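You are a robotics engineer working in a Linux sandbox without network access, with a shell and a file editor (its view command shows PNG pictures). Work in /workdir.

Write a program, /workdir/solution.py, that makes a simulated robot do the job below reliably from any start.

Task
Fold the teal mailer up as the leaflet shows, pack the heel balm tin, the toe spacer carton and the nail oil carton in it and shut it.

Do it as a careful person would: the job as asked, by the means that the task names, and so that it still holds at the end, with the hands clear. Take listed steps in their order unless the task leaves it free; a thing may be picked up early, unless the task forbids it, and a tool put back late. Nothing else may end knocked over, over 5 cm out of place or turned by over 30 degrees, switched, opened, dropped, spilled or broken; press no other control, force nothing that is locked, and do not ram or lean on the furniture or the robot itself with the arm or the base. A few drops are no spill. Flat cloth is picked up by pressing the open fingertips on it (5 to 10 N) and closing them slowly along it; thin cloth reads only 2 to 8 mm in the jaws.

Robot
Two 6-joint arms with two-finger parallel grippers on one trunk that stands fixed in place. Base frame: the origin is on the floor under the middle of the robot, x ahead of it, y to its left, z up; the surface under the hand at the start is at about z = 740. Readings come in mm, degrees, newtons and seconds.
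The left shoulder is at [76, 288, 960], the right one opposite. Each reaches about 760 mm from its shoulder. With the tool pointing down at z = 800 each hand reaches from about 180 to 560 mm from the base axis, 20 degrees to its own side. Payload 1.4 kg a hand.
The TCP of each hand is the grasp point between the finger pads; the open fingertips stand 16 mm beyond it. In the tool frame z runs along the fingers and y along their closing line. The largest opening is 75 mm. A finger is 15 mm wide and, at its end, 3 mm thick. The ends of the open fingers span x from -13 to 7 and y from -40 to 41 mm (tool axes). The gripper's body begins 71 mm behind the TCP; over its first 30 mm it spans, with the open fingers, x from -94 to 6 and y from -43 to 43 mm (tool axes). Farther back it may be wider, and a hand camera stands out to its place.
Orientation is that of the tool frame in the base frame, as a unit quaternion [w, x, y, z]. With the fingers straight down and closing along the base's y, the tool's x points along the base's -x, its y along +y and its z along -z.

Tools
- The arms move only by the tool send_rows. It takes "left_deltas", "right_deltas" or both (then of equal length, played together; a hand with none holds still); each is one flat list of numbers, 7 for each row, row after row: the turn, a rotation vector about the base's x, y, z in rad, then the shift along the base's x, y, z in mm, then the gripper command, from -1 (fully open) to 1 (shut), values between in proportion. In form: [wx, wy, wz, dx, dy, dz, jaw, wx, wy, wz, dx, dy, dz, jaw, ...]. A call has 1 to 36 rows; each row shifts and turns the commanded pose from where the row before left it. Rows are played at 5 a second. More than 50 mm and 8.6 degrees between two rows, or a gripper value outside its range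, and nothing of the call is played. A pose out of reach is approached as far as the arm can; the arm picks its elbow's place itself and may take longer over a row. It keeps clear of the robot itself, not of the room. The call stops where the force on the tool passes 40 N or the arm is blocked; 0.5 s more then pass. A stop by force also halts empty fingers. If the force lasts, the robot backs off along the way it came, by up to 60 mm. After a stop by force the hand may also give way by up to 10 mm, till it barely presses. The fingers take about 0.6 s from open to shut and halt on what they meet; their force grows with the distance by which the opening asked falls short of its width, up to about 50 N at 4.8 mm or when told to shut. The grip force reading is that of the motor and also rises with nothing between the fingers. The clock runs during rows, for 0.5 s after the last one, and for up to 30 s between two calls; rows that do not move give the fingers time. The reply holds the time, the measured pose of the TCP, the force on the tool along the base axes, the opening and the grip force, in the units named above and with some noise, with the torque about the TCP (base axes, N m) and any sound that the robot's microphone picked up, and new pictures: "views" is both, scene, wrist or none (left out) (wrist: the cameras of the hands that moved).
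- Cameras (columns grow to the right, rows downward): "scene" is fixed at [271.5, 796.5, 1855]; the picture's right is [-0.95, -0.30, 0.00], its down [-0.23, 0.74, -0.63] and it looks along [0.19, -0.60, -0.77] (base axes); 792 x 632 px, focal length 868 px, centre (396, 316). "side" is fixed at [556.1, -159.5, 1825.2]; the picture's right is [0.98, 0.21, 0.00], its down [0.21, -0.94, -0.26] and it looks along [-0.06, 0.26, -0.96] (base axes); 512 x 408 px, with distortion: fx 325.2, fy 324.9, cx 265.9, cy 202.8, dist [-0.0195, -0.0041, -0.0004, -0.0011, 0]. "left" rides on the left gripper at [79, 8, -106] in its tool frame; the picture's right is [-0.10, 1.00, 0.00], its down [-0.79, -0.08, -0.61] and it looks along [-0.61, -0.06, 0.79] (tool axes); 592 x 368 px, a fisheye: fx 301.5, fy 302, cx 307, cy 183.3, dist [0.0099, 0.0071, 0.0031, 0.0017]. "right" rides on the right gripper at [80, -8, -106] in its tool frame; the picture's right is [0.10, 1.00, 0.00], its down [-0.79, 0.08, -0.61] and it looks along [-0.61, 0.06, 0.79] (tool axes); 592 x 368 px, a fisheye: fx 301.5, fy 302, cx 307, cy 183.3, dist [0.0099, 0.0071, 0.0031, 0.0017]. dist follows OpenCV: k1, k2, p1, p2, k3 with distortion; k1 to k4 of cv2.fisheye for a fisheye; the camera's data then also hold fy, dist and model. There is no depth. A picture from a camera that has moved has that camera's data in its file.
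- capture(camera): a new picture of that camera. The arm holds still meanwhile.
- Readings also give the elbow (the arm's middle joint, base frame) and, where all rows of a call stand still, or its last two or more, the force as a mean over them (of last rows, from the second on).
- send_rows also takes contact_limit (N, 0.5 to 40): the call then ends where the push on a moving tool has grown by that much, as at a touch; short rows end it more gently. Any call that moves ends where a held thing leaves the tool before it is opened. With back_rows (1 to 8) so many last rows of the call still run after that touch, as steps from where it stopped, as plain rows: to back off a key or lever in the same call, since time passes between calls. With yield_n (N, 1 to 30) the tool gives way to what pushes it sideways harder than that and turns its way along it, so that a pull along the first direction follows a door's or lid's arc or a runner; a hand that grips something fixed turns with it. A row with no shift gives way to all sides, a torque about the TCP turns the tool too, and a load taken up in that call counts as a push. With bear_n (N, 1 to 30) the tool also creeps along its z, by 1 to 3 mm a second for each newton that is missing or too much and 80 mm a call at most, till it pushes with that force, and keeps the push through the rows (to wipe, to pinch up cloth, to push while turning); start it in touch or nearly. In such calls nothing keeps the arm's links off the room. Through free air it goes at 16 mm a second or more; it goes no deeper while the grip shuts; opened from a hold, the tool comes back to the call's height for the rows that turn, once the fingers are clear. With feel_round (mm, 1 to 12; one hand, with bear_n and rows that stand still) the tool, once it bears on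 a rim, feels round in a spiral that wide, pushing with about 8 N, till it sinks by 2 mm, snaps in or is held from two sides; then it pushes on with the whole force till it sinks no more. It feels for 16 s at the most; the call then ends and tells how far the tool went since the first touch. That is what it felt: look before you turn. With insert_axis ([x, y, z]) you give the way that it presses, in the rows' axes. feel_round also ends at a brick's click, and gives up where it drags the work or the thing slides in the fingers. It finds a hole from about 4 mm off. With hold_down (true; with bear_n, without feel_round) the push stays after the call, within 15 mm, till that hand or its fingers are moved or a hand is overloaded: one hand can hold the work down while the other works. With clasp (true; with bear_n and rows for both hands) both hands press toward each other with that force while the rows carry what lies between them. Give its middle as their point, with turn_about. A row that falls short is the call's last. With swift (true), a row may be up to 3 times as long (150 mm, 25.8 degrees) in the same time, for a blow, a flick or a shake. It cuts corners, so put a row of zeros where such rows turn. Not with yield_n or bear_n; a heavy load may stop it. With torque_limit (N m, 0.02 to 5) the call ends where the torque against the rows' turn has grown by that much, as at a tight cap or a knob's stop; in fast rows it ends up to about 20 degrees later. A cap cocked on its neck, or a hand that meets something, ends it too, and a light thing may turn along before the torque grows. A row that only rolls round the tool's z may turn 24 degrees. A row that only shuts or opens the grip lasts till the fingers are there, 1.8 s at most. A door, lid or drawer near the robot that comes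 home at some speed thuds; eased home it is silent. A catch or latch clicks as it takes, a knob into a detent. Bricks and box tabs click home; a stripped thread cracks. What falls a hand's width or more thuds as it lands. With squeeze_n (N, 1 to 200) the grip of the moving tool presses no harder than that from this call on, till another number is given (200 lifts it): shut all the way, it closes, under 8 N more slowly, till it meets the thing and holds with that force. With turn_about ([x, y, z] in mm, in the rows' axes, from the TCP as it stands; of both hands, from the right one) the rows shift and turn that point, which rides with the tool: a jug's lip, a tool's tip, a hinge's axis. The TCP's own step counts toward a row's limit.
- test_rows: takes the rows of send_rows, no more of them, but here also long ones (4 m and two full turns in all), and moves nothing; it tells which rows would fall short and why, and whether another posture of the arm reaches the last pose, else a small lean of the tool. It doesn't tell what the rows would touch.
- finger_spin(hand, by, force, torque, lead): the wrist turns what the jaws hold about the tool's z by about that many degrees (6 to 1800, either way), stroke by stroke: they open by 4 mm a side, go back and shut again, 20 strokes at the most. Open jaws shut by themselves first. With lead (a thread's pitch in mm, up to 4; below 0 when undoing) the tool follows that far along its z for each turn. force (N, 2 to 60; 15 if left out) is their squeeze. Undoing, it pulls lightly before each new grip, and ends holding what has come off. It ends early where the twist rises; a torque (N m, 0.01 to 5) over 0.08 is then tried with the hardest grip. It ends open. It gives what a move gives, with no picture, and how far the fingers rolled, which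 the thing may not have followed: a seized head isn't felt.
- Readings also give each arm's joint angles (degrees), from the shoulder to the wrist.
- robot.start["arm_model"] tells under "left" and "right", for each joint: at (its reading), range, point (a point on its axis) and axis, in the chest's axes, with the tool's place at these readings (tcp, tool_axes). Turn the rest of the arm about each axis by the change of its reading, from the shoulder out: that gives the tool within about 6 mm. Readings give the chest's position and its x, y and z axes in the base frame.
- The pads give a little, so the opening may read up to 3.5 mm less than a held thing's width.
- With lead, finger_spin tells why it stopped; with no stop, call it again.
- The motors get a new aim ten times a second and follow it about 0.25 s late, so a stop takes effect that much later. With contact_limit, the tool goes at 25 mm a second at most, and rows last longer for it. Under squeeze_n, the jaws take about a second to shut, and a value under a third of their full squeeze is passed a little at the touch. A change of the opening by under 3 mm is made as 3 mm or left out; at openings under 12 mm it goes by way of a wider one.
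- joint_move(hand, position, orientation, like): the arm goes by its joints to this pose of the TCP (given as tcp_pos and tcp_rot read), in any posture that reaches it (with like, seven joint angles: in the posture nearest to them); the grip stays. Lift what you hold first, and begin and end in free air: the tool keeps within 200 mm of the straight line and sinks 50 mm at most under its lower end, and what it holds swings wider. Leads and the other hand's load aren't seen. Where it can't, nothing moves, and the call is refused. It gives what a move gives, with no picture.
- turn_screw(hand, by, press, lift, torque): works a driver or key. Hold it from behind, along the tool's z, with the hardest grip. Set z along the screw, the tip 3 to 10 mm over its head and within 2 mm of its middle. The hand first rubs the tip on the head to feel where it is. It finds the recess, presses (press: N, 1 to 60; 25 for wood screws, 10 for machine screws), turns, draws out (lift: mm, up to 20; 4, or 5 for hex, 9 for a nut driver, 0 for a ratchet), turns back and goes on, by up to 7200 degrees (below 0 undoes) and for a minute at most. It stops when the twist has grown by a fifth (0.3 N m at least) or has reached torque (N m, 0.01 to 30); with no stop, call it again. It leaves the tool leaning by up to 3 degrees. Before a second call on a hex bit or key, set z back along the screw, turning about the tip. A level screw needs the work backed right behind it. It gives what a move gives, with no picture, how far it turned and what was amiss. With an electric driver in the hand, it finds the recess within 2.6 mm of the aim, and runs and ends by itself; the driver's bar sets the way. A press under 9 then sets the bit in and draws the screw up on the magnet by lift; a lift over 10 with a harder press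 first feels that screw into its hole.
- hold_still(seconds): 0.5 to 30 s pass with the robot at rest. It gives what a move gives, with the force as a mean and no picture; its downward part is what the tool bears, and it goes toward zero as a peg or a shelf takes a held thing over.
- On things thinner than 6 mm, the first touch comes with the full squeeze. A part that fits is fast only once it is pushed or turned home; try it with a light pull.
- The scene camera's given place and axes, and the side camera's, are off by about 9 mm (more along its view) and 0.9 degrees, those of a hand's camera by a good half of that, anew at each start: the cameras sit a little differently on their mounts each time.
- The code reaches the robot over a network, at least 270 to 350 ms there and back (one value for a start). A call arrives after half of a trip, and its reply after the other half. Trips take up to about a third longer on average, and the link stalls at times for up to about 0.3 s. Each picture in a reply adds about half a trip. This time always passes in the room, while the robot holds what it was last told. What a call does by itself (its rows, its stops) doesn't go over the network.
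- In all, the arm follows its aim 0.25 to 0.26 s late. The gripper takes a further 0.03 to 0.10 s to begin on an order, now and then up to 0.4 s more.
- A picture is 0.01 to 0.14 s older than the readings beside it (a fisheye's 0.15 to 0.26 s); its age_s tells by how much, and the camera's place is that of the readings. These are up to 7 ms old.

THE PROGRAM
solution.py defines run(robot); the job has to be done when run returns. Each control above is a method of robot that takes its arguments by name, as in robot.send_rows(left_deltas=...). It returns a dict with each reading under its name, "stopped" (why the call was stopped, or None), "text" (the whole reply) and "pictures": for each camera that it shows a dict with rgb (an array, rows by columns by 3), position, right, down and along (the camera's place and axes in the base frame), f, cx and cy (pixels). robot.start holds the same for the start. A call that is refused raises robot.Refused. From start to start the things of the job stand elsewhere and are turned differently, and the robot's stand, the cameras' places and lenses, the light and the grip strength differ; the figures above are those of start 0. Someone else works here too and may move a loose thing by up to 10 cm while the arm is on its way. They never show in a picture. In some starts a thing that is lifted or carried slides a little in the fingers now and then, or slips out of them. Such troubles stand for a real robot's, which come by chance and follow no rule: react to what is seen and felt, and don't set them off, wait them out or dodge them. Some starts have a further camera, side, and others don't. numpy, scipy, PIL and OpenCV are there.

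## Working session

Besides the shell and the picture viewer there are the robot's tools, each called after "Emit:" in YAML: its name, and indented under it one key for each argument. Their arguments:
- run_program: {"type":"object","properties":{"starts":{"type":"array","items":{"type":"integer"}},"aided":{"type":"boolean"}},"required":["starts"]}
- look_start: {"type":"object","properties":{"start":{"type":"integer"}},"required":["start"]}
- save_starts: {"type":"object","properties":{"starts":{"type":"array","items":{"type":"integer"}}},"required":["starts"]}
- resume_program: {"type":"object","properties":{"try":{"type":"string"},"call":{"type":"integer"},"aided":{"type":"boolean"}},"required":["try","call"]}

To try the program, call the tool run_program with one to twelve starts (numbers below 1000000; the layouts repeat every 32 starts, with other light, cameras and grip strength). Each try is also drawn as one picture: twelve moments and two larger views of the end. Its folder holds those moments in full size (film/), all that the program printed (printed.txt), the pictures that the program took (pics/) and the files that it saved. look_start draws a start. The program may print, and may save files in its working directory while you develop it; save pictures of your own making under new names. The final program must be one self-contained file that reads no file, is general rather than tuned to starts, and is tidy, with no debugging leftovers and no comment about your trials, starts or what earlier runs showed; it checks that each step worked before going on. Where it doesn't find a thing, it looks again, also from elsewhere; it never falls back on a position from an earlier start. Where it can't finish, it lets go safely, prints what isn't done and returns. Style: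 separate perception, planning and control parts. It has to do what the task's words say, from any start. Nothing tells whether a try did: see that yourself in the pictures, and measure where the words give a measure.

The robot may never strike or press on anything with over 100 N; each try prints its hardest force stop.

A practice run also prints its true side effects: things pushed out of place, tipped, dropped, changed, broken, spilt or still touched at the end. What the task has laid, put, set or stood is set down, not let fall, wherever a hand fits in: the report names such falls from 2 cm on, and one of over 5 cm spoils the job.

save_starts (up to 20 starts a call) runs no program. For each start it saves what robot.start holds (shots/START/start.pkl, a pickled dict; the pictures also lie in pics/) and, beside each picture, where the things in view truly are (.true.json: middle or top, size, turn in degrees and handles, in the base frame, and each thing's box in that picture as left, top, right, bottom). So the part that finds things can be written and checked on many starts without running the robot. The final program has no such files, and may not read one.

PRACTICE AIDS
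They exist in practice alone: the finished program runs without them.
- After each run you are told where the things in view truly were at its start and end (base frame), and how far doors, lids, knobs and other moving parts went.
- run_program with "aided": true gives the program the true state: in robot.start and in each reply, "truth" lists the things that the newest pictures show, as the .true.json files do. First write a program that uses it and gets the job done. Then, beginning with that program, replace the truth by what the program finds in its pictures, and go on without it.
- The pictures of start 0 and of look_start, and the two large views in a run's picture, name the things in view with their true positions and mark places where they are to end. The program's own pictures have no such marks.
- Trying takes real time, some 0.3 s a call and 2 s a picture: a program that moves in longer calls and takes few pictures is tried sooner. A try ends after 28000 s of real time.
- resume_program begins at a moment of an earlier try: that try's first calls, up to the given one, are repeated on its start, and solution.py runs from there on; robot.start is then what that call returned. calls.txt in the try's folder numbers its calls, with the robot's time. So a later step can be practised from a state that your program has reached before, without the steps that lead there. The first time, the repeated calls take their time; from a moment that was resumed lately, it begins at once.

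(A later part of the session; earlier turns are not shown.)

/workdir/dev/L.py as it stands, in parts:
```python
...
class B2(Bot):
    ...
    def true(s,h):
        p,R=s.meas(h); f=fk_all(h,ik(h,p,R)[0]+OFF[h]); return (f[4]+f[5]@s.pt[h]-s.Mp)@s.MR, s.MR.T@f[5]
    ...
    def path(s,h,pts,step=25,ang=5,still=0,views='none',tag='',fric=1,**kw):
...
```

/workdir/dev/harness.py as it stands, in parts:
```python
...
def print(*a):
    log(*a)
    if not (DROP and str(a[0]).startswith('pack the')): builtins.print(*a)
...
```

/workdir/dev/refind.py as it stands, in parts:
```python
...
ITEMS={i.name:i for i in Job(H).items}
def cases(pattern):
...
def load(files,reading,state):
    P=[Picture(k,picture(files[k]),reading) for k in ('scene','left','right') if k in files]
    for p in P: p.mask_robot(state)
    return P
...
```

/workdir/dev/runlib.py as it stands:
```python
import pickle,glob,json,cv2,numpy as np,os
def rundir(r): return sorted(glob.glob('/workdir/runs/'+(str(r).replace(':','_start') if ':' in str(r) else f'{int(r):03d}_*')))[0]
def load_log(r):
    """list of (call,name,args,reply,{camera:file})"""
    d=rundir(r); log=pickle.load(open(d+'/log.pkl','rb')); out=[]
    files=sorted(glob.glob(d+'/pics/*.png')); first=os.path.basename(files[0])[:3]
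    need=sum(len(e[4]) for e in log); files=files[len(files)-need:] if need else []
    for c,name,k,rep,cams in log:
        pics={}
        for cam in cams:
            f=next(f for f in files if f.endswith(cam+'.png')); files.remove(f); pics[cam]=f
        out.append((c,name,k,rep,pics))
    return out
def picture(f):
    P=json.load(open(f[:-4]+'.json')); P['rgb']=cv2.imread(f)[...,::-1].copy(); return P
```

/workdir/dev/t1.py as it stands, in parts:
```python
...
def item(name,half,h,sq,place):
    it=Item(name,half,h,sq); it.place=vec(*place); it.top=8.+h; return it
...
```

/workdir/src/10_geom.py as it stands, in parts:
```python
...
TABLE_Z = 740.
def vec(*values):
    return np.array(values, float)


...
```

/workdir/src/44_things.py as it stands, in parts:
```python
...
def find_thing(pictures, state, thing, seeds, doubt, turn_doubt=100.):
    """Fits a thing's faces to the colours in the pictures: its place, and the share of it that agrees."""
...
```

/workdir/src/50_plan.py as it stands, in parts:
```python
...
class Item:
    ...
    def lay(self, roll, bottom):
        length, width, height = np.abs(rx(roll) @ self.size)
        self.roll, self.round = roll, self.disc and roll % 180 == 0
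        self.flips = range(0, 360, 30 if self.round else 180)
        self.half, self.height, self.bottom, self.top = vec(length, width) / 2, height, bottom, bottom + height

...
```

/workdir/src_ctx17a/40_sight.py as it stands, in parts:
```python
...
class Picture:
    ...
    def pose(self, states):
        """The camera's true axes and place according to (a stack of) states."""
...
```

View /workdir/v/a.png

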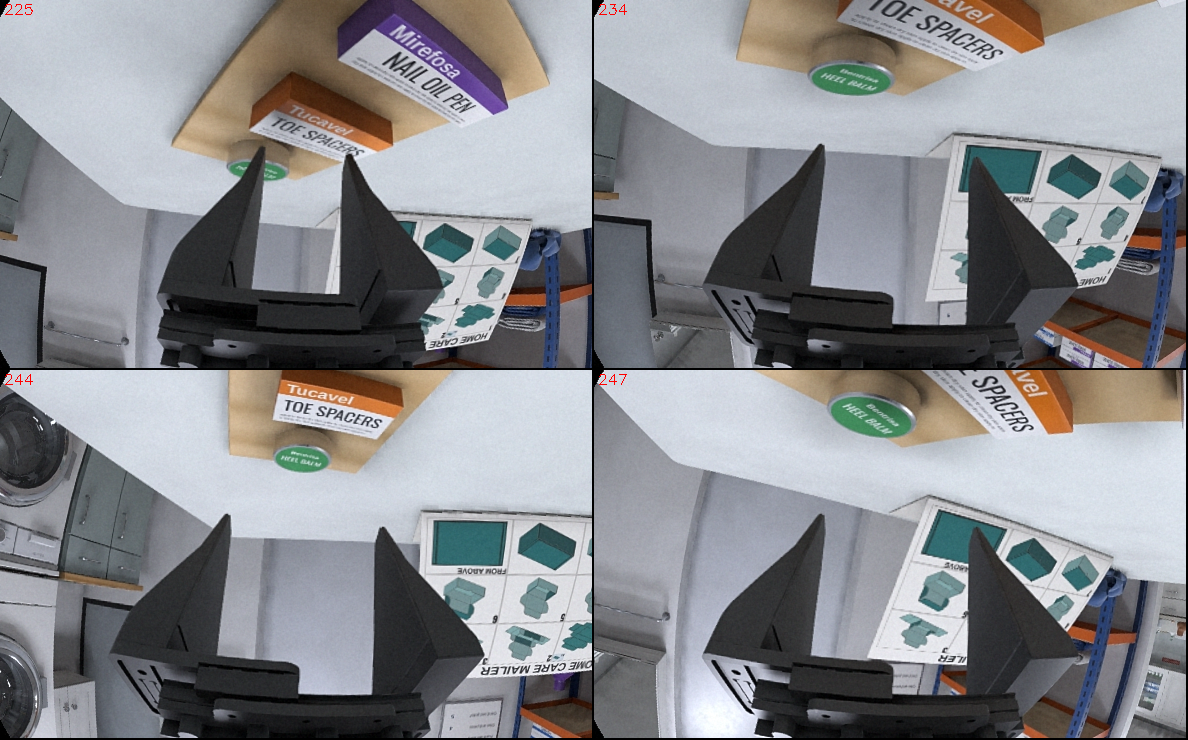

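```bash
cd /workdir && cat src/44_things.py; cat dev/refind.py; sed -n '/^class Item/,/^class Way/p' src/50_plan.py
```

```text
# ======================================================================
# Perception: the table, the board and the things on it
# ======================================================================

FARTHEST = 820.                                          # from the right shoulder that an item is looked for


def top_view(picture, state, image, xs, ys, height):
    """An image of a picture as it lies on a level plane (rows along x), and where it is in sight."""
    points = np.stack(np.broadcast_arrays(xs[:, None], ys, TABLE_Z + height), -1)
    pixels = picture.project(state, points.reshape(-1, 3)).reshape(len(xs), len(ys), 2)
    return picture.sample(image, pixels), picture.sample(picture.hidden, pixels, 1.) < .1


def colour_share(picture, colour):
    """How much each pixel looks like a named colour, from 0 to 1."""
    if colour == 'teal':
        return tealness(picture.shades)
    red, green, blue = np.moveaxis(np.log(picture.rgb + 5.), 2, 0)
    r, b = red - green, blue - green
    if colour == 'white':
        return (1. - ramp(np.hypot(r, b), .09, .2)) * ramp(green, 3.4, 4.)
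    if colour == 'wood':
        return ramp(np.minimum(1.6 * r, -b), .1, .18) * (1. - ramp(r, .3, .45))
    return {'orange': ramp(np.minimum(r, -b), .24, .44), 'purple': ramp(np.minimum(1.5 * r, b), .06, .24),
            'green': ramp(np.minimum(-r, -1.6 * b), .17, .35)}[colour]


def bare_table(picture):
    """The pixels that belong to a wide stretch of even grey."""
    light = cv2.GaussianBlur(np.log(picture.rgb.mean(2) + 10.), (0, 0), .6)
    even = cv2.morphologyEx(light, cv2.MORPH_GRADIENT, np.ones((3, 3))) < .055
    plain = (even & (colour_share(picture, 'white') > .3)).astype(np.uint8)
    _, labels, stats, _ = cv2.connectedComponentsWithStats(cv2.erode(plain, np.ones((5, 5))))
    wide = (labels > 0) & (stats[labels, cv2.CC_STAT_AREA] > 600)
    return cv2.dilate(wide.astype('f'), np.ones((9, 9)))


def search_grid(pitch):
    return np.arange(140., 800., pitch), np.arange(-720., 620., pitch)


def within(radius, centre, xs, ys):
    return np.hypot(xs[:, None] - centre[0], ys - centre[1]) < radius


def strongest_spots(pictures, state, colour, height, size, count, reach=np.inf):
    """The places, within a reach of the right shoulder, with the most of a colour in a square of some size."""
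    xs, ys = search_grid(4.)
    total, seen = 0., 0.
    for picture in pictures:
        share, in_sight = top_view(picture, state, colour_share(picture, colour), xs, ys, height)
        total, seen = total + share * in_sight, seen + in_sight
    density = cv2.blur((total / (seen + .5)).astype('f'), (size // 4, size // 4))
    density *= within(reach, shoulder('right'), xs, ys)
    spots = []
    for _ in range(count):
        i, j = np.unravel_index(np.argmax(density), density.shape)
        spots.append((xs[i], ys[j]))
        cv2.circle(density, (int(j), int(i)), size // 3, 0., -1)
    return spots


def paint(thing, point, normal):
    """1 where a thing (its top at z = 0) has its own colour, -1 where it has a white label or bare metal."""
    point, normal = (point + thing.height / 2 * Z) @ rx(thing.roll) / thing.size, normal @ rx(thing.roll)
    if thing.disc:
        coloured = normal[2] > .5 and np.hypot(*point[:2]) < .5
    else:
        coloured = point[1] > .21 if normal[2] > .5 else point[2] > .21 or normal[1] > -.5
    return 1. if coloured else -1.


def surface_points(thing):
    """Points on and around a thing (its top at z = 0): place, the way it faces, and the weights
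    with which the thing's own colour there, and anything but the ground, speak for it."""
    def spread(half, count):
        return np.linspace(1. - half, half - 1., count)

    long, wide = thing.half
    if thing.round:
        rings = [(r * heading(a), r) for r in (8., 15., 19., 22., 26., 28.) for a in np.arange(0., 360., 300. / r)]
        return map(np.array, zip(*((point, Z, (1., .4) if r < long else (-1., -.47)) for point, r in rings)))
    rim = [(vec(x, s * wide, 0.), s * Y) for s in (1, -1) for x in spread(long, 15)]
    rim += [(vec(s * long, y, 0.), s * X) for s in (1, -1) for y in spread(wide, 8)]
    if thing.colour == 'wood':
        points = [(point + step * out, Z, (-np.sign(step), 0.)) for point, out in rim for step in (-9., -3., 3., 9.)]
        return map(np.array, zip(*points))
    top = [vec(x, y, 0.) for x in spread(long, 13) for y in spread(wide, 10)]
    points = [(point, Z, (paint(thing, point, Z), .4)) for point in top]
    for point, out in rim:
        for step in (1.5, 4.):
            points += [(point + step * out, -out, (-.5, -.6)), (point + step * out - thing.height * Z, out, (-.5, -.6))]
        side = [point - share * thing.height * Z for share in (.1, .5, .9)]
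        points += [(spot, out, (.7 * paint(thing, spot, out), 0.)) for spot in side]
    return map(np.array, zip(*points))


def find_rim(pictures, state, thing):
    """Finds a round thing by its outline alone: its place, and how much rounder that is than a chance match."""
    xs, ys = search_grid(2.)
    offsets = np.add.outer(np.arange(-32., 33., 2.), 1j * np.arange(-32., 33., 2.))
    ring = np.exp(-((np.abs(offsets) - thing.half[0]) / 1.5) ** 2 - 2j * np.angle(offsets))
    roundness = 0.
    for picture in pictures:
        light, in_sight = top_view(picture, state, np.log(picture.rgb.mean(2) + 10.), xs, ys, thing.top)
        slope = np.tensordot((1., 1j), np.gradient(light), 1) * in_sight
        edges = slope ** 2 / (np.abs(slope) ** 2 + .015 ** 2)
        roundness = np.maximum(roundness, fftconvolve(edges, ring / np.abs(ring).sum(), 'same').real)
    roundness = roundness * within(FARTHEST, shoulder('right'), xs, ys) + .12 * within(20., thing.place, xs, ys)
    i, j = np.unravel_index(np.argmax(roundness), roundness.shape)
    return vec(xs[i], ys[j], thing.place[2]), roundness[i, j] - .45


def find_thing(pictures, state, thing, seeds, doubt, turn_doubt=100.):
    """Fits a thing's faces to the colours in the pictures: its place, and the share of it that agrees."""
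    if thing.round and thing.roll:
        return find_rim(pictures, state, thing)
    points, normals, weights = surface_points(thing)
    evidence = []
    for picture in pictures:
        ground = np.max([colour_share(picture, 'wood'), colour_share(picture, 'teal'), bare_table(picture)], 0)
        layers = np.dstack([colour_share(picture, thing.colour), .5 - ground, np.ones_like(ground)])
        hidden = np.maximum(picture.hidden, picture.behind_mailer(state, thing.top))
        evidence.append(layers * (1. - hidden)[..., None])

    def agreement(places):
        turn = rz(places[:, 2])
        world = points @ transposed(turn) + np.c_[places[:, :2], np.full(len(places), TABLE_Z + thing.top)][:, None]
        values = 0.
        for picture, image in zip(pictures, evidence):
            facing = ramp((unit(picture.pose(state)[1] - world) * (normals @ transposed(turn))).sum(2), 0., .2)
            values += picture.sample(image, picture.project(state, world)) * facing[..., None]
        coloured = np.maximum(weights[:, 0], 0.)
        colour_seen = values[..., 0] @ coloured / (values[..., 2] @ coloured + 5.)
        return ((values[..., :2] * weights).sum((1, 2)) * np.minimum(.15 + 4. * colour_seen, 1.),
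                values[..., 2] @ (coloured + .5 * np.abs(weights[:, 1])))

    random = np.random.default_rng(0)
    places, scale = np.array(seeds, float), vec(doubt, doubt, turn_doubt)
    for count in (500, 300, 200, 150, 150, 100, 100, 100, 100):
        varied = np.resize(places, (count, 3)) + random.normal(0., 1., (count, 3)) * scale
        places = np.vstack([places, varied])
        places = places[np.argsort(-agreement(places)[0])[:count // 12]]
        scale *= (.62, .62, .5 if scale[2] > 4. else .7)
    gained, possible = agreement(places[:1])
    return places[0], gained[0] / (possible[0] + 30.)


def table_edge(pictures, state, behind):
    """The x of the table's near edge, which is nearer than `behind`: a straight step from grey to anything else."""
    xs, ys = np.arange(110., behind, 2.), np.arange(-420., 480., 6.)
    support = np.zeros(len(xs) - 6)
    for picture in pictures:
        light, in_sight = top_view(picture, state, np.log(picture.rgb + 10.), xs, ys, 0.)
        grey = top_view(picture, state, colour_share(picture, 'white'), xs, ys, 0.)[0]
        teal = top_view(picture, state, colour_share(picture, 'teal'), xs, ys, 0.)[0]
        step = ramp(np.linalg.norm(light[6:] - light[:-6], axis=2), .08, .3) * ramp(light[6:, :, 1], 4.3, 4.7)
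        votes = step * grey[6:] * (1. - teal[:-6]) * in_sight[6:] * in_sight[:-6]
        support += np.convolve(votes.sum(1), np.ones(5) / 5, 'same')
    return xs[3:-3][np.argmax(support)]
# refind.py RUNGLOB [tilted]: refit saved finds with the current code
import sys,glob,os; os.environ['OPENBLAS_NUM_THREADS']='1'; sys.path.insert(0,'/workdir/dev')
exec(''.join(open(f).read() for f in sorted(glob.glob('/workdir/src/[0-8]*.py'))))
from runlib import *
class H: box=None
ITEMS={i.name:i for i in Job(H).items}
def cases(pattern):
    for d in sorted(glob.glob('/workdir/runs/'+pattern)):
        if not os.path.exists(d+'/finds.pkl'): continue
        r=os.path.basename(d).replace('_start',':'); log=load_log(r); by={e[0]:e for e in log}; last={}
        for call,tag,name,place,top,state,reading,T in pickle.load(open(d+'/finds.pkl','rb')):
            if not T: continue
            c=call
            while c in by and not by[c][4]: c-=1
            if c not in by: continue
            files={}; cc=c
            while cc in by and by[cc][4] and not set(by[cc][4])&set(files): files.update(by[cc][4]); cc-=1
            while cc in by and by[cc][4]: cc-=1
            if cc in by: reading=by[cc][3]
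            yield r,c,tag,name,place,state,reading,T,files
def load(files,reading,state):
    P=[Picture(k,picture(files[k]),reading) for k in ('scene','left','right') if k in files]
    for p in P: p.mask_robot(state)
    return P
if __name__=='__main__':
    seen=set(); off={}
    for r,c,tag,name,place,state,reading,T,files in cases(sys.argv[1]):
        if not T.get('tilt') and tag=='look_at': off[r]=place[:2]-T['centre'][:2]
        if bool(T.get('tilt'))!=(len(sys.argv)>2): continue
        key=(r,name,tag=='look_at',tuple(np.round(np.array(T['centre'])/12)),len(files))
        if key in seen: continue
        seen.add(key); P=load(files,reading,state); item=ITEMS[name]; t=T.get('tilt') or 0
        h=abs(sin(t))*item.size[1]+abs(cos(t))*item.size[2]; item.lay(0,float(np.clip(T['centre'][2]-740-h/2,0,8)))
        seeds=[(*s,0.) for s in strongest_spots(P,state,item.colour,item.top,32,3)]
        F=[find_thing(P,state,item.rolled(k),seeds,12.) for k in (0,90,180,270)]; i=int(np.argmax([f[1] for f in F])); p=F[i][0]
        e=p[:2]-T['centre'][:2]-off.get(r,0)
        print(r,c,tag[:4],len(files),name[:4],'tilt',t,'->',90*i,' '.join(f'{f[1]:.2f}' for f in F),f'err {e[0]:.0f} {e[1]:.0f} {(p[2]-T["yaw"]+90)%180-90:.0f}')
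class Item:
    """A thing on the table.  Its long side lies along its yaw; once handled, it may have rolled about that side."""

    def __init__(self, name, colour, size, squeeze=None):
        self.name, self.colour, self.size, self.squeeze = name, colour, vec(*size), squeeze
        self.place, self.disc, self.handled = np.zeros(3), size[0] == size[1], False
        self.lay(0, 0.)

    def lay(self, roll, bottom):
        length, width, height = np.abs(rx(roll) @ self.size)
        self.roll, self.round = roll, self.disc and roll % 180 == 0
        self.flips = range(0, 360, 30 if self.round else 180)
        self.half, self.height, self.bottom, self.top = vec(length, width) / 2, height, bottom, bottom + height

    def rolled(self, roll):
        item = copy.copy(self)
        item.lay(roll, self.bottom)
        return item

    def gap(self, points):
        turn, origin = frame_of(self.place)
        local = (points - origin) @ turn
        beside = np.maximum(np.abs(local[..., :2]) - self.half, 0.)
        return np.sqrt((beside ** 2).sum(-1) + np.maximum(local[..., 2] - self.top, 0.) ** 2)


def room_around(balls, places, frames, blocks, touch=None):
    """Room between an arm and each of: mailer, table, other things, trunk; per posture.

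    Toward the fingertips less room is asked for, and none at the tips themselves.
    """
    turn = rz(places[:, 2])
    local = (balls[:, :-5] - np.c_[places[:, :2], np.full(len(places), TABLE_Z)][:, None]) @ turn
    beside, before = offsets_from_panels(local, frames)
    gaps = np.hypot(beside, before) - CARD / 2 - RADII[:-5]
    if touch is not None:
        pose, panel = np.nonzero(touch)
        behind = np.where((beside[pose, panel] < 1.) & (touch[pose, panel] == FROM_OUTSIDE)[:, None],
                          7. - before[pose, panel] - RADII[:-5], 99.)
        may_touch = np.where((touch[pose, panel] == WITH_PALM)[:, None], IS_HAND[:-5], IS_FINGER[:-5])
        gaps[pose, panel] = np.where(may_touch, behind, gaps[pose, panel])
    counted = FROM_TIP[:-5] > 10.
    scale = np.clip(FROM_TIP[:-5] / 50., 0.25, 1.)
    near = [gaps.min(1), local[..., 2] - RADII[:-5], np.full(local.shape[:2], 99.)]
    for block in blocks:
        near[2] = np.minimum(near[2], block.gap(balls[:, :-5]) - RADII[:-5])
    return np.c_[np.stack([(g / scale)[:, counted].min(1) for g in near], 1),
                 gap_to_trunk(balls).min(1)]


class Mover:
    """What rehearsing a move and making it have in common."""

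    def __init__(self, box, stance, blocks):
        self.box, self.stance, self.blocks = box, stance, blocks
        self.grips, self.load, self.offsets = {}, None, {hand: np.zeros(6) for hand in SIDE}

    def advance(self, hand, way, coarse=False):
        """Takes over a waypoint; gives the track to it and the mailer as it was before."""
        before = self.box.folded({})
        if way.place is not None:
            self.box.place = np.array(way.place, float)
        for name, angle in way.folds.items():
            self.box[name] = angle
        last, self.stance[hand] = self.stance[hand], way.following(self.stance[hand], self.box.place)
        return Track(last, self.stance[hand], coarse), before

    def here(self, hand):
        """Place of the hand's tool point and its axes, in the mailer's frame."""
        turn, origin = frame_of(self.box.place)
        return (self.stance[hand].at - origin) @ turn, turn.T @ self.stance[hand].R


class Rehearsal(Mover):
    """Goes through a move in thought and tells how much room it leaves."""

    def __init__(self, start):
        super().__init__(start.box.folded({}), dict(start.stance), list(start.blocks))
        self.grips, self.load, self.offsets, self.samples = dict(start.grips), start.load, start.offsets, []

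    def note(self, places, angles, moving=None, track=None):
        sample, n = {'places': places, 'angles': angles}, len(places)
        for hand, way in self.stance.items():
            touch = np.zeros((n, len(PANELS)), int)
            for name, how in way.touch.items():
                touch[:, INDEX[name]] = how
            if hand == moving:
                sample[hand] = track.p, track.R, track.opening, track.point, track.force, touch
            else:
                standing = way.tcp(), way.R, way.opening, way.point, way.force
                sample[hand] = *(np.array([part] * n, float) for part in standing), touch
        self.samples.append(sample)

    def reach(self, hand, way):
        self.stance[hand] = way.following(free_way(hand, PARK, self.stance[hand].opening), self.box.place)
        self.imagine({})

    def move(self, hand, *ways, **_):
        for way in ways:
            track, before = self.advance(hand, way, coarse=True)
            self.note(track.between(before.place, self.box.place),
                      track.between(before.angles, self.box.angles), hand, track)

    def park(self, hand):
        self.stance[hand] = free_way(hand, PARK, self.stance[hand].opening)

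    def imagine(self, folds):
        """Also asks for room with the creases at these angles."""
        self.note(self.box.place[None].copy(), self.box.folded(folds).angles[None])

    def look(self, *_, **__):
        pass

    def look_at(self, _):
        pass

    def measured(self, hand):
        return self.here(hand)[0]

    def width(self, _, expected):
        return expected

    def push_home(self, *_, **__):
        pass

    def check_down(self, *_):
        pass

    def until_clicks(self, _, attempts):
        return attempts[:1]

    def check_grip(self, *_, **__):
        pass

    def margins(self):
        """For each pose: the room of each arm (limits, four kinds of gap), then between the arms."""
        places, angles = (np.concatenate([s[key] for s in self.samples]) for key in ('places', 'angles'))
        frames = panel_frames(angles)
        columns, commanded = [], []
        for hand in SIDE:
            p, R, opening, point, force, touch = map(np.concatenate, zip(*(s[hand] for s in self.samples)))
            q, margin = inverse(hand, p, R)
            balls = arm_balls(hand, q, opening) + (p - forward(hand, q)[4])[:, None]
            room = room_around(balls, places, frames, self.blocks, touch)
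            asked = q - self.offsets[hand]
            hard = np.linalg.norm(force, axis=1) > 5.
            if hard.any():
                asked[hard] += wind_up(hand, q[hard], point[hard], force[hard])
            commanded.append(arm_balls(hand, asked, opening))
            room[:, -1] = gap_to_trunk(commanded[-1]).min(1)
            margin = np.minimum(margin, np.minimum(asked - JOINT_LOW, JOINT_HIGH - asked).min(1))
            columns += [2. * margin[:, None], room]
        return np.hstack(columns + [gap_between_arms(*commanded)[:, None]])


def tunable(**limits):
    """Marks a move whose named arguments may be chosen: (least, usual, most) for each."""
    def mark(move):
        move.limits = limits
        return move
    return mark


def rate(start, move, choice):
    """A smooth measure of the room that a move leaves, and the least room."""
    rehearsal = Rehearsal(start)
    move(rehearsal, **choice)
    margins = rehearsal.margins()
    least = margins.min()
    return least - 4. * np.log(np.exp((least - margins) / 4.).sum(1).mean()), least


def tune(start, move, options, enough=10., trials=160):
    """The arguments for a move, near to those of one of the options, that leave room; and that room."""
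    random = np.random.default_rng(0)
    names = list(move.limits)
    low, usual, high = np.array([move.limits[name] for name in names], float).reshape(-1, 3).T
    rated = []
    for option in options:
        choice = {**dict(zip(names, usual)), **option}
        rated.append((*rate(start, move, choice), choice))
        if rated[-1][1] >= enough:
            return choice, rated[-1][1]
    best = None
    for score, least, choice in sorted(rated, key=lambda r: -r[0])[:3]:
        values = first = vec(*(choice[name] for name in names))
        spread = 0.08
        for _ in range(trials if names else 0):
            change = random.normal(0., spread, len(names)) * (high - low)
            if random.random() < .2:
                change = (first - values) * random.random()
            varied = np.clip(values + change * (random.random(len(names)) < 0.4), low, high)
            trial = {**choice, **dict(zip(names, varied))}
            new_score, new_least = rate(start, move, trial)
            new_score -= 8. * (((varied - first) / (high - low)) ** 2).sum()
            spread = np.clip(spread * (1.3 if new_score > score else 0.96), 0.02, 0.2)
            if new_score > score:
                score, least, choice, values = new_score, new_least, trial, varied
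            if least >= enough:
                return choice, least
        if best is None or least > best[1]:
            best = choice, least
    return best


def free_route(start, hand, q_from, q_to, opening, bulk):
    """Postures by which an arm gets through free air from one posture to another."""
    other = start.stance[OTHER[hand]]
    other_balls = arm_balls(OTHER[hand], inverse(OTHER[hand], other.tcp(), other.R)[0][None],
                            vec(other.opening))
    R, p = panel_frames(start.box.angles)

    def room(q):
        n = len(q)
        balls = arm_balls(hand, q, np.full(n, opening))
        frames = np.broadcast_to(R, (n,) + R.shape), np.broadcast_to(p, (n,) + p.shape)
        around = room_around(balls, np.tile(start.box.place, (n, 1)), frames, start.blocks)
        tips = balls[:, FROM_TIP < 1.]
        turn, origin = frame_of(start.box.place)
        beside = np.hypot(*offsets_from_panels((tips - origin) @ turn, frames)).min((1, 2)) - bulk
        return np.c_[around, tips[..., 2].min(1) - TABLE_Z - bulk, beside, gap_between_arms(balls, other_balls)].min(1)

    def is_free(i, j):
        share = np.linspace(0., 1., int(cost[i, j] / 15.) + 2)
        need = np.minimum(own[i] - 4. + .1 * share * cost[i, j], own[j] - 4. + .1 * (1. - share) * cost[i, j])
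        return (room(nodes[i] + share[:, None] * (nodes[j] - nodes[i])) >= np.minimum(need, asked)).all()

    random = np.random.default_rng(0)
    for asked in (25., 12., 4., 2., -8.):
        nodes = np.vstack([q_from, q_to, postures_around(hand, q_from, q_to, random)])
        own, tcp = room(nodes), forward(hand, nodes)[4]
        cost = np.linalg.norm(tcp[:, None] - tcp, axis=2) + 3. * np.abs(nodes[:, None] - nodes).max(2) + 30.
        unfit, checked = np.nonzero(own[2:] < min(asked, own[:2].min() + 10.))[0] + 2, set()
        cost[unfit] = cost[:, unfit] = np.inf
        while route := shortest_route(cost):
            for i, j in set(zip(route, route[1:])) - checked:
                checked.add((i, j))
                if not is_free(i, j):
                    cost[i, j] = cost[j, i] = np.inf
                    break
            else:
                return nodes[route]
    raise Trouble(f'the {hand} arm finds no free way')


def postures_around(hand, q_from, q_to, random):
    """Postures that may serve as stages on an arm's way."""
    postures = [PARK]
    for q in (q_from, q_to, (q_from + q_to) / 2):
        *_, tcp, axes = forward(hand, q)
        home = unit(shoulder(hand) - tcp)
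        shifts = [60 * Z, 120 * Z, 190 * Z, -60 * axes[:, 2], -120 * axes[:, 2],
                  50 * home + 20 * Z, 100 * home + 50 * Z]
        shifts += list(random.normal(0., 70., (14, 3)) + 70 * Z)
        lifted, margin = inverse(hand, tcp + np.array(shifts), np.tile(axes, (len(shifts), 1, 1)))
        postures += list(lifted[margin > 3.]) + [q - vec(0., rise, 0., 0., 0., 0.) for rise in (8., 18.)]
        postures += [(q + PARK) / 2 + random.normal(0., 10., 6) for _ in range(4)]
    return np.clip(postures, JOINT_LOW + 2., JOINT_HIGH - 2.)


def shortest_route(cost):
    """Cheapest chain of nodes from node 0 to node 1, or None."""
    total, came_from = cost[0].copy(), np.zeros(len(cost), int)
    total[0] = 0.
    for _ in range(4):
        via = total[:, None] + cost
        better = via.min(0) < total
        came_from[better], total[better] = via.argmin(0)[better], via.min(0)[better]
    if not np.isfinite(total[1]):
        return None
    route = [1]
    while route[-1]:
        route.append(int(came_from[route[-1]]))
    return route[::-1]
```

```bash
cd /workdir && cp -r src src_ctx18a && cat > dev/zfit.py <<'E'
import sys; sys.path.insert(0,'/workdir/dev')
from refind import *
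for pat in sys.argv[1:]:
  for r,c,tag,name,place,state,reading,T,files in cases(pat):
    if tag!='look_at' or T.get('tilt') or T['centre'][2]<755: continue
    P=load({'right':files['right']},reading,state); item=ITEMS[name]; eye=P[0].pose(state)[1]; out=[]
    for dz in range(-12,31,6):
        item.lay(0,8.); spot=vec(*place[:2],TABLE_Z+item.top); seed=spot+(eye-spot)*dz/(eye-spot)[2]
        item.lay(0,8.+dz)
        p,q=find_thing(P,state,item,[(*seed[:2],place[2])],4.,3.)
        out.append((q,dz,p))
    q,dz,p=max(out,key=lambda o:o[0])
    print(r,c,name[:4],'R',round(np.hypot(place[0]-76,place[1]+288)),' '.join(f'{o[0]:.2f}' for o in out),'dz',dz,'was',(place[:2]-T['centre'][:2]).round(),'now',(p[:2]-T['centre'][:2]).round(),flush=True)
E
python3 dev/zfit.py 083_start182 053_start22 '077_start13[0-8]' 2>&1 | tail -50
```

```text
083:182 234 heel R 706 0.35 0.41 0.64 0.67 0.56 0.41 0.33 0.25 dz 6 was [ 19. -20.] now [  4. -21.]
083:182 247 heel R 704 0.37 0.47 0.66 0.68 0.58 0.45 0.36 0.29 dz 6 was [ 17. -12.] now [  4. -15.]
083:182 260 heel R 709 0.35 0.39 0.59 0.70 0.62 0.47 0.36 0.30 dz 6 was [ 23. -18.] now [  8. -21.]
083:182 275 heel R 710 0.34 0.38 0.59 0.69 0.60 0.46 0.35 0.27 dz 6 was [ 23. -17.] now [  7. -17.]
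083:182 288 heel R 713 0.34 0.38 0.56 0.69 0.62 0.47 0.36 0.29 dz 6 was [ 26. -19.] now [ 10. -19.]
083:182 303 heel R 721 0.34 0.36 0.43 0.66 0.62 0.48 0.36 0.27 dz 6 was [ 35. -19.] now [ 14. -20.]
083:182 316 heel R 720 0.35 0.34 0.44 0.66 0.61 0.48 0.36 0.27 dz 6 was [ 34. -23.] now [ 14. -21.]
083:182 330 heel R 717 0.35 0.35 0.47 0.67 0.63 0.49 0.36 0.28 dz 6 was [ 31. -18.] now [ 14. -20.]
077:130 270 heel R 454 0.59 0.67 0.66 0.56 0.47 0.38 0.32 0.26 dz -6 was [-7. -9.] now [  2. -10.]
077:130 285 heel R 455 0.54 0.65 0.65 0.56 0.46 0.37 0.30 0.25 dz 0 was [-7. -7.] now [-7. -7.]
077:130 301 heel R 454 0.52 0.65 0.65 0.56 0.44 0.36 0.29 0.23 dz 0 was [-7. -7.] now [-7. -7.]
077:130 319 toe  R 373 0.51 0.56 0.64 0.58 0.56 0.52 0.45 0.39 dz 0 was [-9. -6.] now [-9. -6.]
077:130 356 nail R 302 0.58 0.61 0.71 0.64 0.58 0.54 0.46 0.42 dz 0 was [-8. -4.] now [-8. -4.]
077:131 268 heel R 271 0.35 0.56 0.67 0.60 0.48 0.37 0.32 0.24 dz 0 was [-10.   2.] now [-10.   2.]
077:131 323 toe  R 328 0.50 0.58 0.61 0.55 0.51 0.43 0.37 0.32 dz 0 was [-4.  3.] now [-4.  4.]
077:131 339 toe  R 329 0.49 0.57 0.62 0.56 0.50 0.45 0.38 0.31 dz 0 was [-5.  3.] now [-4.  3.]
077:131 356 nail R 388 0.55 0.57 0.60 0.55 0.54 0.53 0.47 0.37 dz 0 was [-4.  4.] now [-4.  4.]
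077:132 274 heel R 385 0.58 0.67 0.64 0.57 0.46 0.36 0.31 0.24 dz -6 was [ 5. 19.] now [14. 25.]
077:132 313 toe  R 460 0.57 0.63 0.63 0.59 0.53 0.45 0.37 0.33 dz -6 was [ 5. 27.] now [11. 24.]
077:132 336 nail R 518 0.57 0.59 0.61 0.67 0.66 0.62 0.57 0.54 dz 6 was [-8. 32.] now [-6. 29.]
077:133 246 heel R 406 0.54 0.62 0.63 0.56 0.46 0.37 0.32 0.26 dz 0 was [ 4. -2.] now [ 4. -1.]
077:133 300 toe  R 365 0.52 0.63 0.63 0.60 0.56 0.47 0.42 0.34 dz 0 was [ 7. -3.] now [ 7. -3.]
077:133 316 toe  R 351 0.14 0.07 0.13 0.10 0.12 0.12 0.08 0.09 dz -12 was [8. 8.] now [45. 12.]
077:133 333 nail R 337 0.62 0.64 0.65 0.58 0.51 0.44 0.41 0.32 dz 0 was [8. 0.] now [8. 0.]
077:134 254 heel R 381 0.59 0.68 0.68 0.62 0.53 0.42 0.36 0.32 dz 0 was [1. 4.] now [1. 4.]
077:134 270 heel R 387 0.57 0.66 0.70 0.63 0.54 0.43 0.36 0.31 dz 0 was [3. 6.] now [3. 6.]
077:134 295 toe  R 459 0.53 0.57 0.62 0.57 0.55 0.48 0.40 0.34 dz 0 was [-2.  5.] now [-2.  5.]
077:134 313 toe  R 415 0.44 0.45 0.48 0.40 0.37 0.30 0.33 0.29 dz 0 was [1. 7.] now [1. 7.]
077:134 332 nail R 535 0.55 0.59 0.68 0.61 0.54 0.50 0.41 0.34 dz 0 was [-2.  7.] now [-2.  7.]
077:134 346 nail R 535 0.58 0.61 0.68 0.65 0.60 0.56 0.53 0.45 dz 0 was [-2.  7.] now [-2.  7.]
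077:134 395 nail R 528 0.58 0.63 0.70 0.64 0.57 0.54 0.46 0.41 dz 0 was [-2.  6.] now [-2.  6.]
077:134 414 nail R 467 0.41 0.44 0.54 0.50 0.45 0.40 0.35 0.29 dz 0 was [-1.  7.] now [-1.  7.]
077:135 270 heel R 350 0.40 0.60 0.69 0.62 0.51 0.38 0.31 0.26 dz 0 was [-0. -5.] now [-0. -5.]
077:135 304 toe  R 386 0.51 0.63 0.62 0.58 0.54 0.44 0.34 0.31 dz -6 was [-3. -1.] now [2. 2.]
077:135 324 nail R 431 0.61 0.63 0.67 0.58 0.53 0.46 0.42 0.31 dz 0 was [-3. -2.] now [-3. -2.]
077:136 270 heel R 312 0.58 0.66 0.65 0.57 0.46 0.37 0.32 0.26 dz -6 was [ 1. -5.] now [-2.  4.]
077:136 293 toe  R 392 0.53 0.61 0.57 0.55 0.48 0.38 0.36 0.34 dz -6 was [ 0. -4.] now [-2.  3.]
077:136 315 nail R 468 0.51 0.56 0.62 0.58 0.50 0.41 0.32 0.27 dz 0 was [ 1. -2.] now [ 1. -2.]
077:136 331 nail R 381 0.49 0.52 0.61 0.55 0.51 0.44 0.39 0.37 dz 0 was [ 3. -1.] now [ 3. -1.]
077:137 240 heel R 517 0.48 0.65 0.73 0.63 0.52 0.41 0.35 0.28 dz 0 was [-10. -14.] now [-10. -14.]
077:137 274 toe  R 438 0.54 0.55 0.64 0.62 0.60 0.54 0.49 0.44 dz 0 was [-11. -10.] now [-11. -10.]
077:137 324 nail R 374 0.35 0.41 0.39 0.39 0.37 0.32 0.29 0.26 dz -6 was [-6. -5.] now [-6.  4.]
077:138 288 heel R 462 0.60 0.69 0.65 0.58 0.47 0.38 0.33 0.27 dz -6 was [ -8. -12.] now [-0. -6.]
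077:138 321 toe  R 412 0.52 0.60 0.62 0.56 0.51 0.41 0.33 0.30 dz 0 was [-8. -8.] now [-8. -8.]
077:138 347 nail R 380 0.48 0.63 0.66 0.57 0.52 0.44 0.35 0.29 dz 0 was [ -1. -11.] now [-9. -8.]
```

```bash
cd /workdir && sed -n 1,85p src/50_plan.py; grep -n "TOUCH_DOWN =" -B3 -A3 src/*.py; grep -n "def shoulder" -A3 src/*.py; python3 - <<'E'
import json,glob,numpy as np
out=[]
for s in range(32):
    f=glob.glob(f'shots/{s}/pics/*scene*.true.json')
    if not f: continue
    T=json.load(open(f[0]))
    T=T if isinstance(T,list) else T.get('things',T)
    d={t['name'][:4]:round(np.hypot(t['centre'][0]-76,t['centre'][1]+288)) for t in T if t['name'][:4] in('heel','toe ','nail')}
    out.append((max(d.values(),default=0),s,d))
for o in sorted(out)[-8:]: print(o)
E
```

```text
# ======================================================================
# Planning: hand poses, rehearsal of a move, choice of its postures
# ======================================================================

PARK = vec(-25, 5, 90, 82, 65, -30)
ANYHOW, FROM_OUTSIDE, WITH_PALM = 1, 2, 3


class Trouble(Exception):
    """A step did not go as it should."""


class Way:
    """A waypoint: the tool's `point` is to be `at` a place, with axes R.

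    What is left out stays as it was.  `force` is the push that the hand is to
    exert, `shut` tells the fingers to squeeze (`opening` is then what they are
    expected to reach), `touch` tells which panels the fingers may lie
    against, and how, and `folds` the crease angles that are expected there.
    """

    KEPT = ('at', 'R', 'point', 'opening', 'shut', 'force', 'touch')

    def __init__(self, at=None, R=None, point=None, opening=None, shut=None, force=None,
                 touch=None, folds=None, place=None, frame=None, step=25., turn=6., rows=1):
        self.at, self.R, self.point, self.opening = at, R, point, opening
        self.shut, self.force, self.touch = shut, force, touch
        self.folds, self.place, self.frame = folds or {}, place, frame
        self.step, self.turn, self.rows = step, turn, rows

    def following(self, last, place):
        """This waypoint in the robot's frame, filled in from the one before."""
        turn, origin = frame_of(place if self.frame is None else self.frame)
        full = Way(step=self.step, turn=self.turn, rows=self.rows)
        for key in self.KEPT:
            value = getattr(self, key)
            if value is None:
                value = getattr(last, key)
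            elif key in ('at', 'R', 'force'):
                value = turn @ value + (origin if key == 'at' else 0.)
            setattr(full, key, value)
        return full

    def tcp(self):
        return self.at - self.R @ self.point


def free_way(hand, q, opening):
    *_, p, R = forward(hand, q)
    return Way(p + R @ TIP, R, TIP, opening, False, np.zeros(3), {})


class Track:
    """The poses on the way from one full waypoint to the next."""

    def __init__(self, a, b, coarse=False):
        swing = turn_of(b.R @ a.R.T)
        length, angle = np.linalg.norm(b.at - a.at), np.linalg.norm(swing)
        if coarse:
            count = max(length / 30., angle / 15., 1.)
        else:
            count = max(length / b.step, angle / b.turn, np.linalg.norm(b.force - a.force) / 3.,
                        b.rows)
        self.share = share = np.arange(1., np.ceil(count) + 1.) / np.ceil(count)
        self.R = np.array([rotation(swing * t) @ a.R for t in share])
        self.point, self.force = self.between(a.point, b.point), self.between(a.force, b.force)
        self.p = self.between(a.at, b.at) - apply(self.R, self.point)
        self.opening = self.between(a.opening, b.opening)

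    def between(self, a, b):
        return a + np.multiply.outer(self.share, b - a)


class Item:
    """A thing on the table.  Its long side lies along its yaw; once handled, it may have rolled about that side."""

    def __init__(self, name, colour, size, squeeze=None):
        self.name, self.colour, self.size, self.squeeze = name, colour, vec(*size), squeeze
        self.place, self.disc, self.handled = np.zeros(3), size[0] == size[1], False
        self.lay(0, 0.)

    def lay(self, roll, bottom):
        length, width, height = np.abs(rx(roll) @ self.size)
        self.roll, self.round = roll, self.disc and roll % 180 == 0
        self.flips = range(0, 360, 30 if self.round else 180)
src/55_moves.py-3-# ======================================================================
src/55_moves.py-4-
src/55_moves.py-5-NO_FORCE = np.zeros(3)
src/55_moves.py:6:TOUCH_DOWN = Way(force=-3 * Z, rows=2)
src/55_moves.py-7-
src/55_moves.py-8-
src/55_moves.py-9-def rest_after(angle):
src/20_arm.py:16:def shoulder(hand):
src/20_arm.py-17-    return vec(60., 300. * SIDE[hand], 960.)
src/20_arm.py-18-
src/20_arm.py-19-
(508, 17, {'heel': 508, 'toe ': 427, 'nail': 353})
(515, 4, {'heel': 376, 'toe ': 446, 'nail': 515})
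(522, 23, {'heel': 384, 'toe ': 454, 'nail': 522})
(524, 21, {'heel': 524, 'toe ': 444, 'nail': 371})
(525, 9, {'heel': 525, 'toe ': 449, 'nail': 380})
(534, 6, {'heel': 378, 'toe ': 459, 'nail': 534})
(582, 24, {'heel': 582, 'toe ': 508, 'nail': 440})
(690, 22, {'heel': 690, 'toe ': 620, 'nail': 557})
```

```bash
cd /workdir && awk '/^# pack the nail/{f=1} f' runs/083_start168/trace.txt | grep -v "travel\|look lr\|look r" | cut -c1-170 | head -70; cat dev/sub.py; grep -n "find_thing\|look_at" dev/*.py | grep -v "^dev/L.py" | cut -c1-150 | head -20; cat mk.sh
```

```text
# pack the nail oil carton @364 t=835 real=1561
   [364] spot True nail [494 -76 -66] roll 0 bot 8 q 0.44 true [492 -73 757] -65.0 tilt 0
   board [422 -107 -341] q 0.47 [419 -99 744] -70.0
 = pack Rblk=-12@18/23 lean=35 tilt=1 skew=-0 u=-4 shift=0 swing=0 more_lean=-4 more_tilt=-0 flip=0 facing=180 v=6 
   [366] look_at nail [496 -76 -64] roll 0 bot 8 q 0.68 true [492 -73 757] -65.0 tilt 0
      ~367 move r at [101 -227 38] short [3 1 3] w 60.0
      ~368 move r at [101 -227 10] short [2 0 3] w 41.2
      ~369 move r at [101 -227 10] short [2 0 3] w 41.2
      ~370 move r at [101 -227 10] short [2 0 3] w 29.3
      ~371 move r at [101 -227 71] short [1 0 4] w 29.3
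   DROP nail oil carton row 9/24
   TEXT 372 ['heard: thud']
pack the nail oil carton: test drop
      ~373 move r at [-21 -221 189] short [1 1 2] w 51.9
      ~374 move r at [-20 -225 209] short [0 0 6] w 51.9
# pack the nail oil carton @378 t=871 real=1601
   [378] spot True nail [280 -161 26] roll 180 bot 0 q 0.22 0.21 0.24 0.13 true [278 -162 753] -145.0 tilt 11
 = hover Lik=9@0/1 lean=-12 swing=-50 distance=270 
   [382] spot True nail [278 -173 -153] roll 0 bot 0 q 0.26 0.14 0.13 0.18 true [278 -162 753] -145.0 tilt 11
   board [421 -102 -521] q 0.66 [419 -99 744] -70.0
 = pack Rtrunk=-32@0/22 REFUSED lean=38 tilt=0 skew=0 u=-4 shift=0 swing=0 more_lean=-4 more_tilt=0 flip=0 facing=180 v=6 
pack the nail oil carton: there is no room to pack
# pack the nail oil carton @385 t=882 real=1627
   [385] spot True nail [283 -170 -149] roll 180 bot 0 q 0.22 0.25 0.26 0.21 true [278 -162 753] -145.0 tilt 11
 = hover Lik=9@0/1 lean=-12 swing=-50 distance=270 
   [389] spot True nail [277 -173 -154] roll 0 bot 0 q 0.23 0.13 0.11 0.16 true [278 -162 753] -145.0 tilt 11
   board [421 -103 -521] q 0.66 [419 -99 744] -70.0
 = pack Rtrunk=-32@0/22 REFUSED lean=38 tilt=0 skew=0 u=-4 shift=0 swing=0 more_lean=-4 more_tilt=0 flip=0 facing=180 v=6 
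pack the nail oil carton: there is no room to pack
# pack the nail oil carton @392 t=899 real=1654
   [392] spot True nail [283 -170 -147] roll 180 bot 0 q 0.21 0.23 0.24 0.24 true [278 -162 753] -145.0 tilt 11
 = hover Lik=9@0/1 lean=-12 swing=-50 distance=270 
   [396] spot True nail [277 -174 206] roll 0 bot 0 q 0.23 0.12 0.12 0.14 true [278 -162 753] -145.0 tilt 11
   board [420 -101 -520] q 0.57 [419 -99 744] -70.0
 = pack Rtrunk=-32@0/22 REFUSED lean=38 tilt=0 skew=0 u=-4 shift=0 swing=0 more_lean=-4 more_tilt=0 flip=0 facing=180 v=6 
pack the nail oil carton: there is no room to pack
# pack the nail oil carton @399 t=917 real=1681
   [399] spot True nail [283 -171 -148] roll 180 bot 0 q 0.23 0.23 0.25 0.23 true [278 -162 753] -145.0 tilt 11
 = hover Lik=9@0/1 lean=-12 swing=-50 distance=270 
   [403] spot True nail [277 -175 -155] roll 0 bot 0 q 0.23 0.12 0.12 0.14 true [278 -162 753] -145.0 tilt 11
   board [419 -102 -520] q 0.49 [419 -99 744] -70.0
 = pack Rtrunk=-32@0/22 REFUSED lean=38 tilt=0 skew=0 u=-4 shift=0 swing=0 more_lean=-4 more_tilt=0 flip=0 facing=180 v=6 
pack the nail oil carton: there is no room to pack
# pack the nail oil carton @406 t=935 real=1705
   [406] spot True nail [280 -159 -155] roll 90 bot 0 q 0.23 0.24 0.24 0.24 true [278 -162 753] -145.0 tilt 11
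 = hover Lik=9@0/1 lean=-12 swing=-50 distance=270 
   [410] spot True nail [277 -175 -156] roll 0 bot 0 q 0.23 0.12 0.11 0.09 true [278 -162 753] -145.0 tilt 11
   board [420 -103 -520] q 0.68 [419 -99 744] -70.0
 = pack Rtrunk=-32@0/22 REFUSED lean=38 tilt=0 skew=0 u=-4 shift=0 swing=0 more_lean=-4 more_tilt=0 flip=0 facing=180 v=6 
pack the nail oil carton: there is no room to pack
# pack the nail oil carton @413 t=952 real=1731
   [413] spot True nail [283 -171 -147] roll 180 bot 0 q 0.19 0.25 0.25 0.18 true [278 -162 753] -145.0 tilt 11
 = hover Lik=9@0/1 lean=-12 swing=-50 distance=270 
   [417] spot True nail [277 -176 -153] roll 0 bot 0 q 0.22 0.13 0.11 0.09 true [278 -162 753] -145.0 tilt 11
   board [420 -104 -521] q 0.67 [419 -99 744] -70.0
 = pack Rtrunk=-32@0/22 REFUSED lean=38 tilt=0 skew=0 u=-4 shift=0 swing=0 more_lean=-4 more_tilt=0 flip=0 facing=180 v=6 
pack the nail oil carton: there is no room to pack
# pack the nail oil carton @420 t=970 real=1755
   [420] spot True nail [279 -160 -156] roll 90 bot 0 q 0.19 0.24 0.24 0.19 true [278 -162 753] -145.0 tilt 11
 = hover Lik=9@0/1 lean=-12 swing=-50 distance=270 
   [424] spot False nail [279 -160 -156] roll 90 bot 0 q 0.06 0.12 0.11 0.14 true [278 -162 753] -145.0 tilt 11
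   [427] spot True nail [278 -167 -144] roll 0 bot 0 q 0.33 0.26 0.26 0.21 true [278 -162 753] -145.0 tilt 11
 = hover Lik=9@0/1 lean=-12 swing=-50 distance=270 
   [431] spot True nail [277 -177 206] roll 0 bot 0 q 0.22 0.13 0.12 0.10 true [278 -162 753] -145.0 tilt 11
   board [419 -104 -520] q 0.67 [419 -99 744] -70.0
 = pack Rtrunk=-32@0/22 REFUSED lean=38 tilt=0 skew=0 u=-4 shift=0 swing=0 more_lean=-4 more_tilt=0 flip=0 facing=180 v=7 
pack the nail oil carton: there is no room to pack
# pack the nail oil carton @434 t=999 real=1792
   [434] spot True nail [280 -161 206] roll 90 bot 0 q 0.20 0.24 0.24 0.20 true [278 -162 753] -145.0 tilt 11
 = hover Lik=9@0/1 lean=-12 swing=-50 distance=270 
def sub(f,a,b,n=1):
    f='/workdir/'+f; s=open(f).read(); assert s.count(a)>=1,(f,a); open(f,'w').write(s.replace(a,b) if n==0 else s.replace(a,b,n))
def between(f,a,b,new):
    f='/workdir/'+f; s=open(f).read(); i=s.index(a); j=s.index(b,i) if b else len(s); open(f,'w').write(s[:i]+new+s[j:])
dev/dry.py:27:    def look_at(s,i): s.robot.pics+=1
dev/e16.py:15:        it.top+=8; pl,q=find_thing(pics,S.mean,it,[(*p,0) for p in strongest_spots(pics,S.mean,it.colour,it.top,32,3)],12); it.place=pl
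dev/e16.py:17:    B=Item('board','wood',(120,65),8); pl,q=find_thing(pics,S.mean,B,[i.place for i in I],25); d=pl-board(n).place
dev/harness.py:88:        log(f'   [{s.robot.calls}] {tag} {item.name[:4]}',ints(item.place),f'roll {item.roll} bot {item.bottom:.0f} q '+' '.join(f'{
dev/harness.py:89:    def look_at(s,item):
dev/harness.py:90:        try: super().look_at(item)
dev/harness.py:91:        finally: s.item_err(item,'look_at')
dev/harness.py:92:LASTQ=[0]; _find_thing=find_thing
dev/harness.py:93:def find_thing(*a,**k):
dev/harness.py:94:    r=_find_thing(*a,**k); LASTQ.append(r[1]); return r
dev/inbox2.py:7:    place,q=find_thing(pics,state,it,seeds,12.); rel=(place-pl)@rz(pl[2])
dev/lookatstat.py:6:        m=re.match(r'\s+\[(\d+)\] (spot True|look_at) (\w+)\s+\[([^\]]*)\].*true \[([^\]]*)\]',l)
dev/lookatstat.py:9:        if m.group(2)=='look_at' and m.group(3) in last:
dev/lookatstat.py:12:        elif m.group(2)!='look_at': last[m.group(3)]=p,t
dev/purple.py:12:        p,q=find_thing(P,state,item,seeds,d); out.append(q); E.append(abs(wrap(p[2]-T['yaw'])))
dev/purple2.py:12:            F=[find_thing(P,state,item.rolled(r),seeds,20.) for r in ((0,),(0,90,180,270))[k]]; p,q=max(F,key=lambda f:f[1]); res.ap
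dev/refind.py:28:        if not T.get('tilt') and tag=='look_at': off[r]=place[:2]-T['centre'][:2]
dev/refind.py:30:        key=(r,name,tag=='look_at',tuple(np.round(np.array(T['centre'])/12)),len(files))
dev/refind.py:35:        F=[find_thing(P,state,item.rolled(k),seeds,12.) for k in (0,90,180,270)]; i=int(np.argmax([f[1] for f in F])); p=F[i][0]
dev/tinfit.py:6:    if not T.get('tilt') and tag=='look_at' and name!=tin.name: off.setdefault(r,[]).append(place[:2]-T['centre'][:2])
# usage: sh mk.sh 'python settings'
cd /workdir; cat src/[0-8]*.py dev/harness.py | sed 's/^        if fit.agreement < .45:/        self.fit = fit\n&/' > solution.py; printf '%s\n' "$1" >> solution.py; python3 -c "exec(open('solution.py').read())"
```

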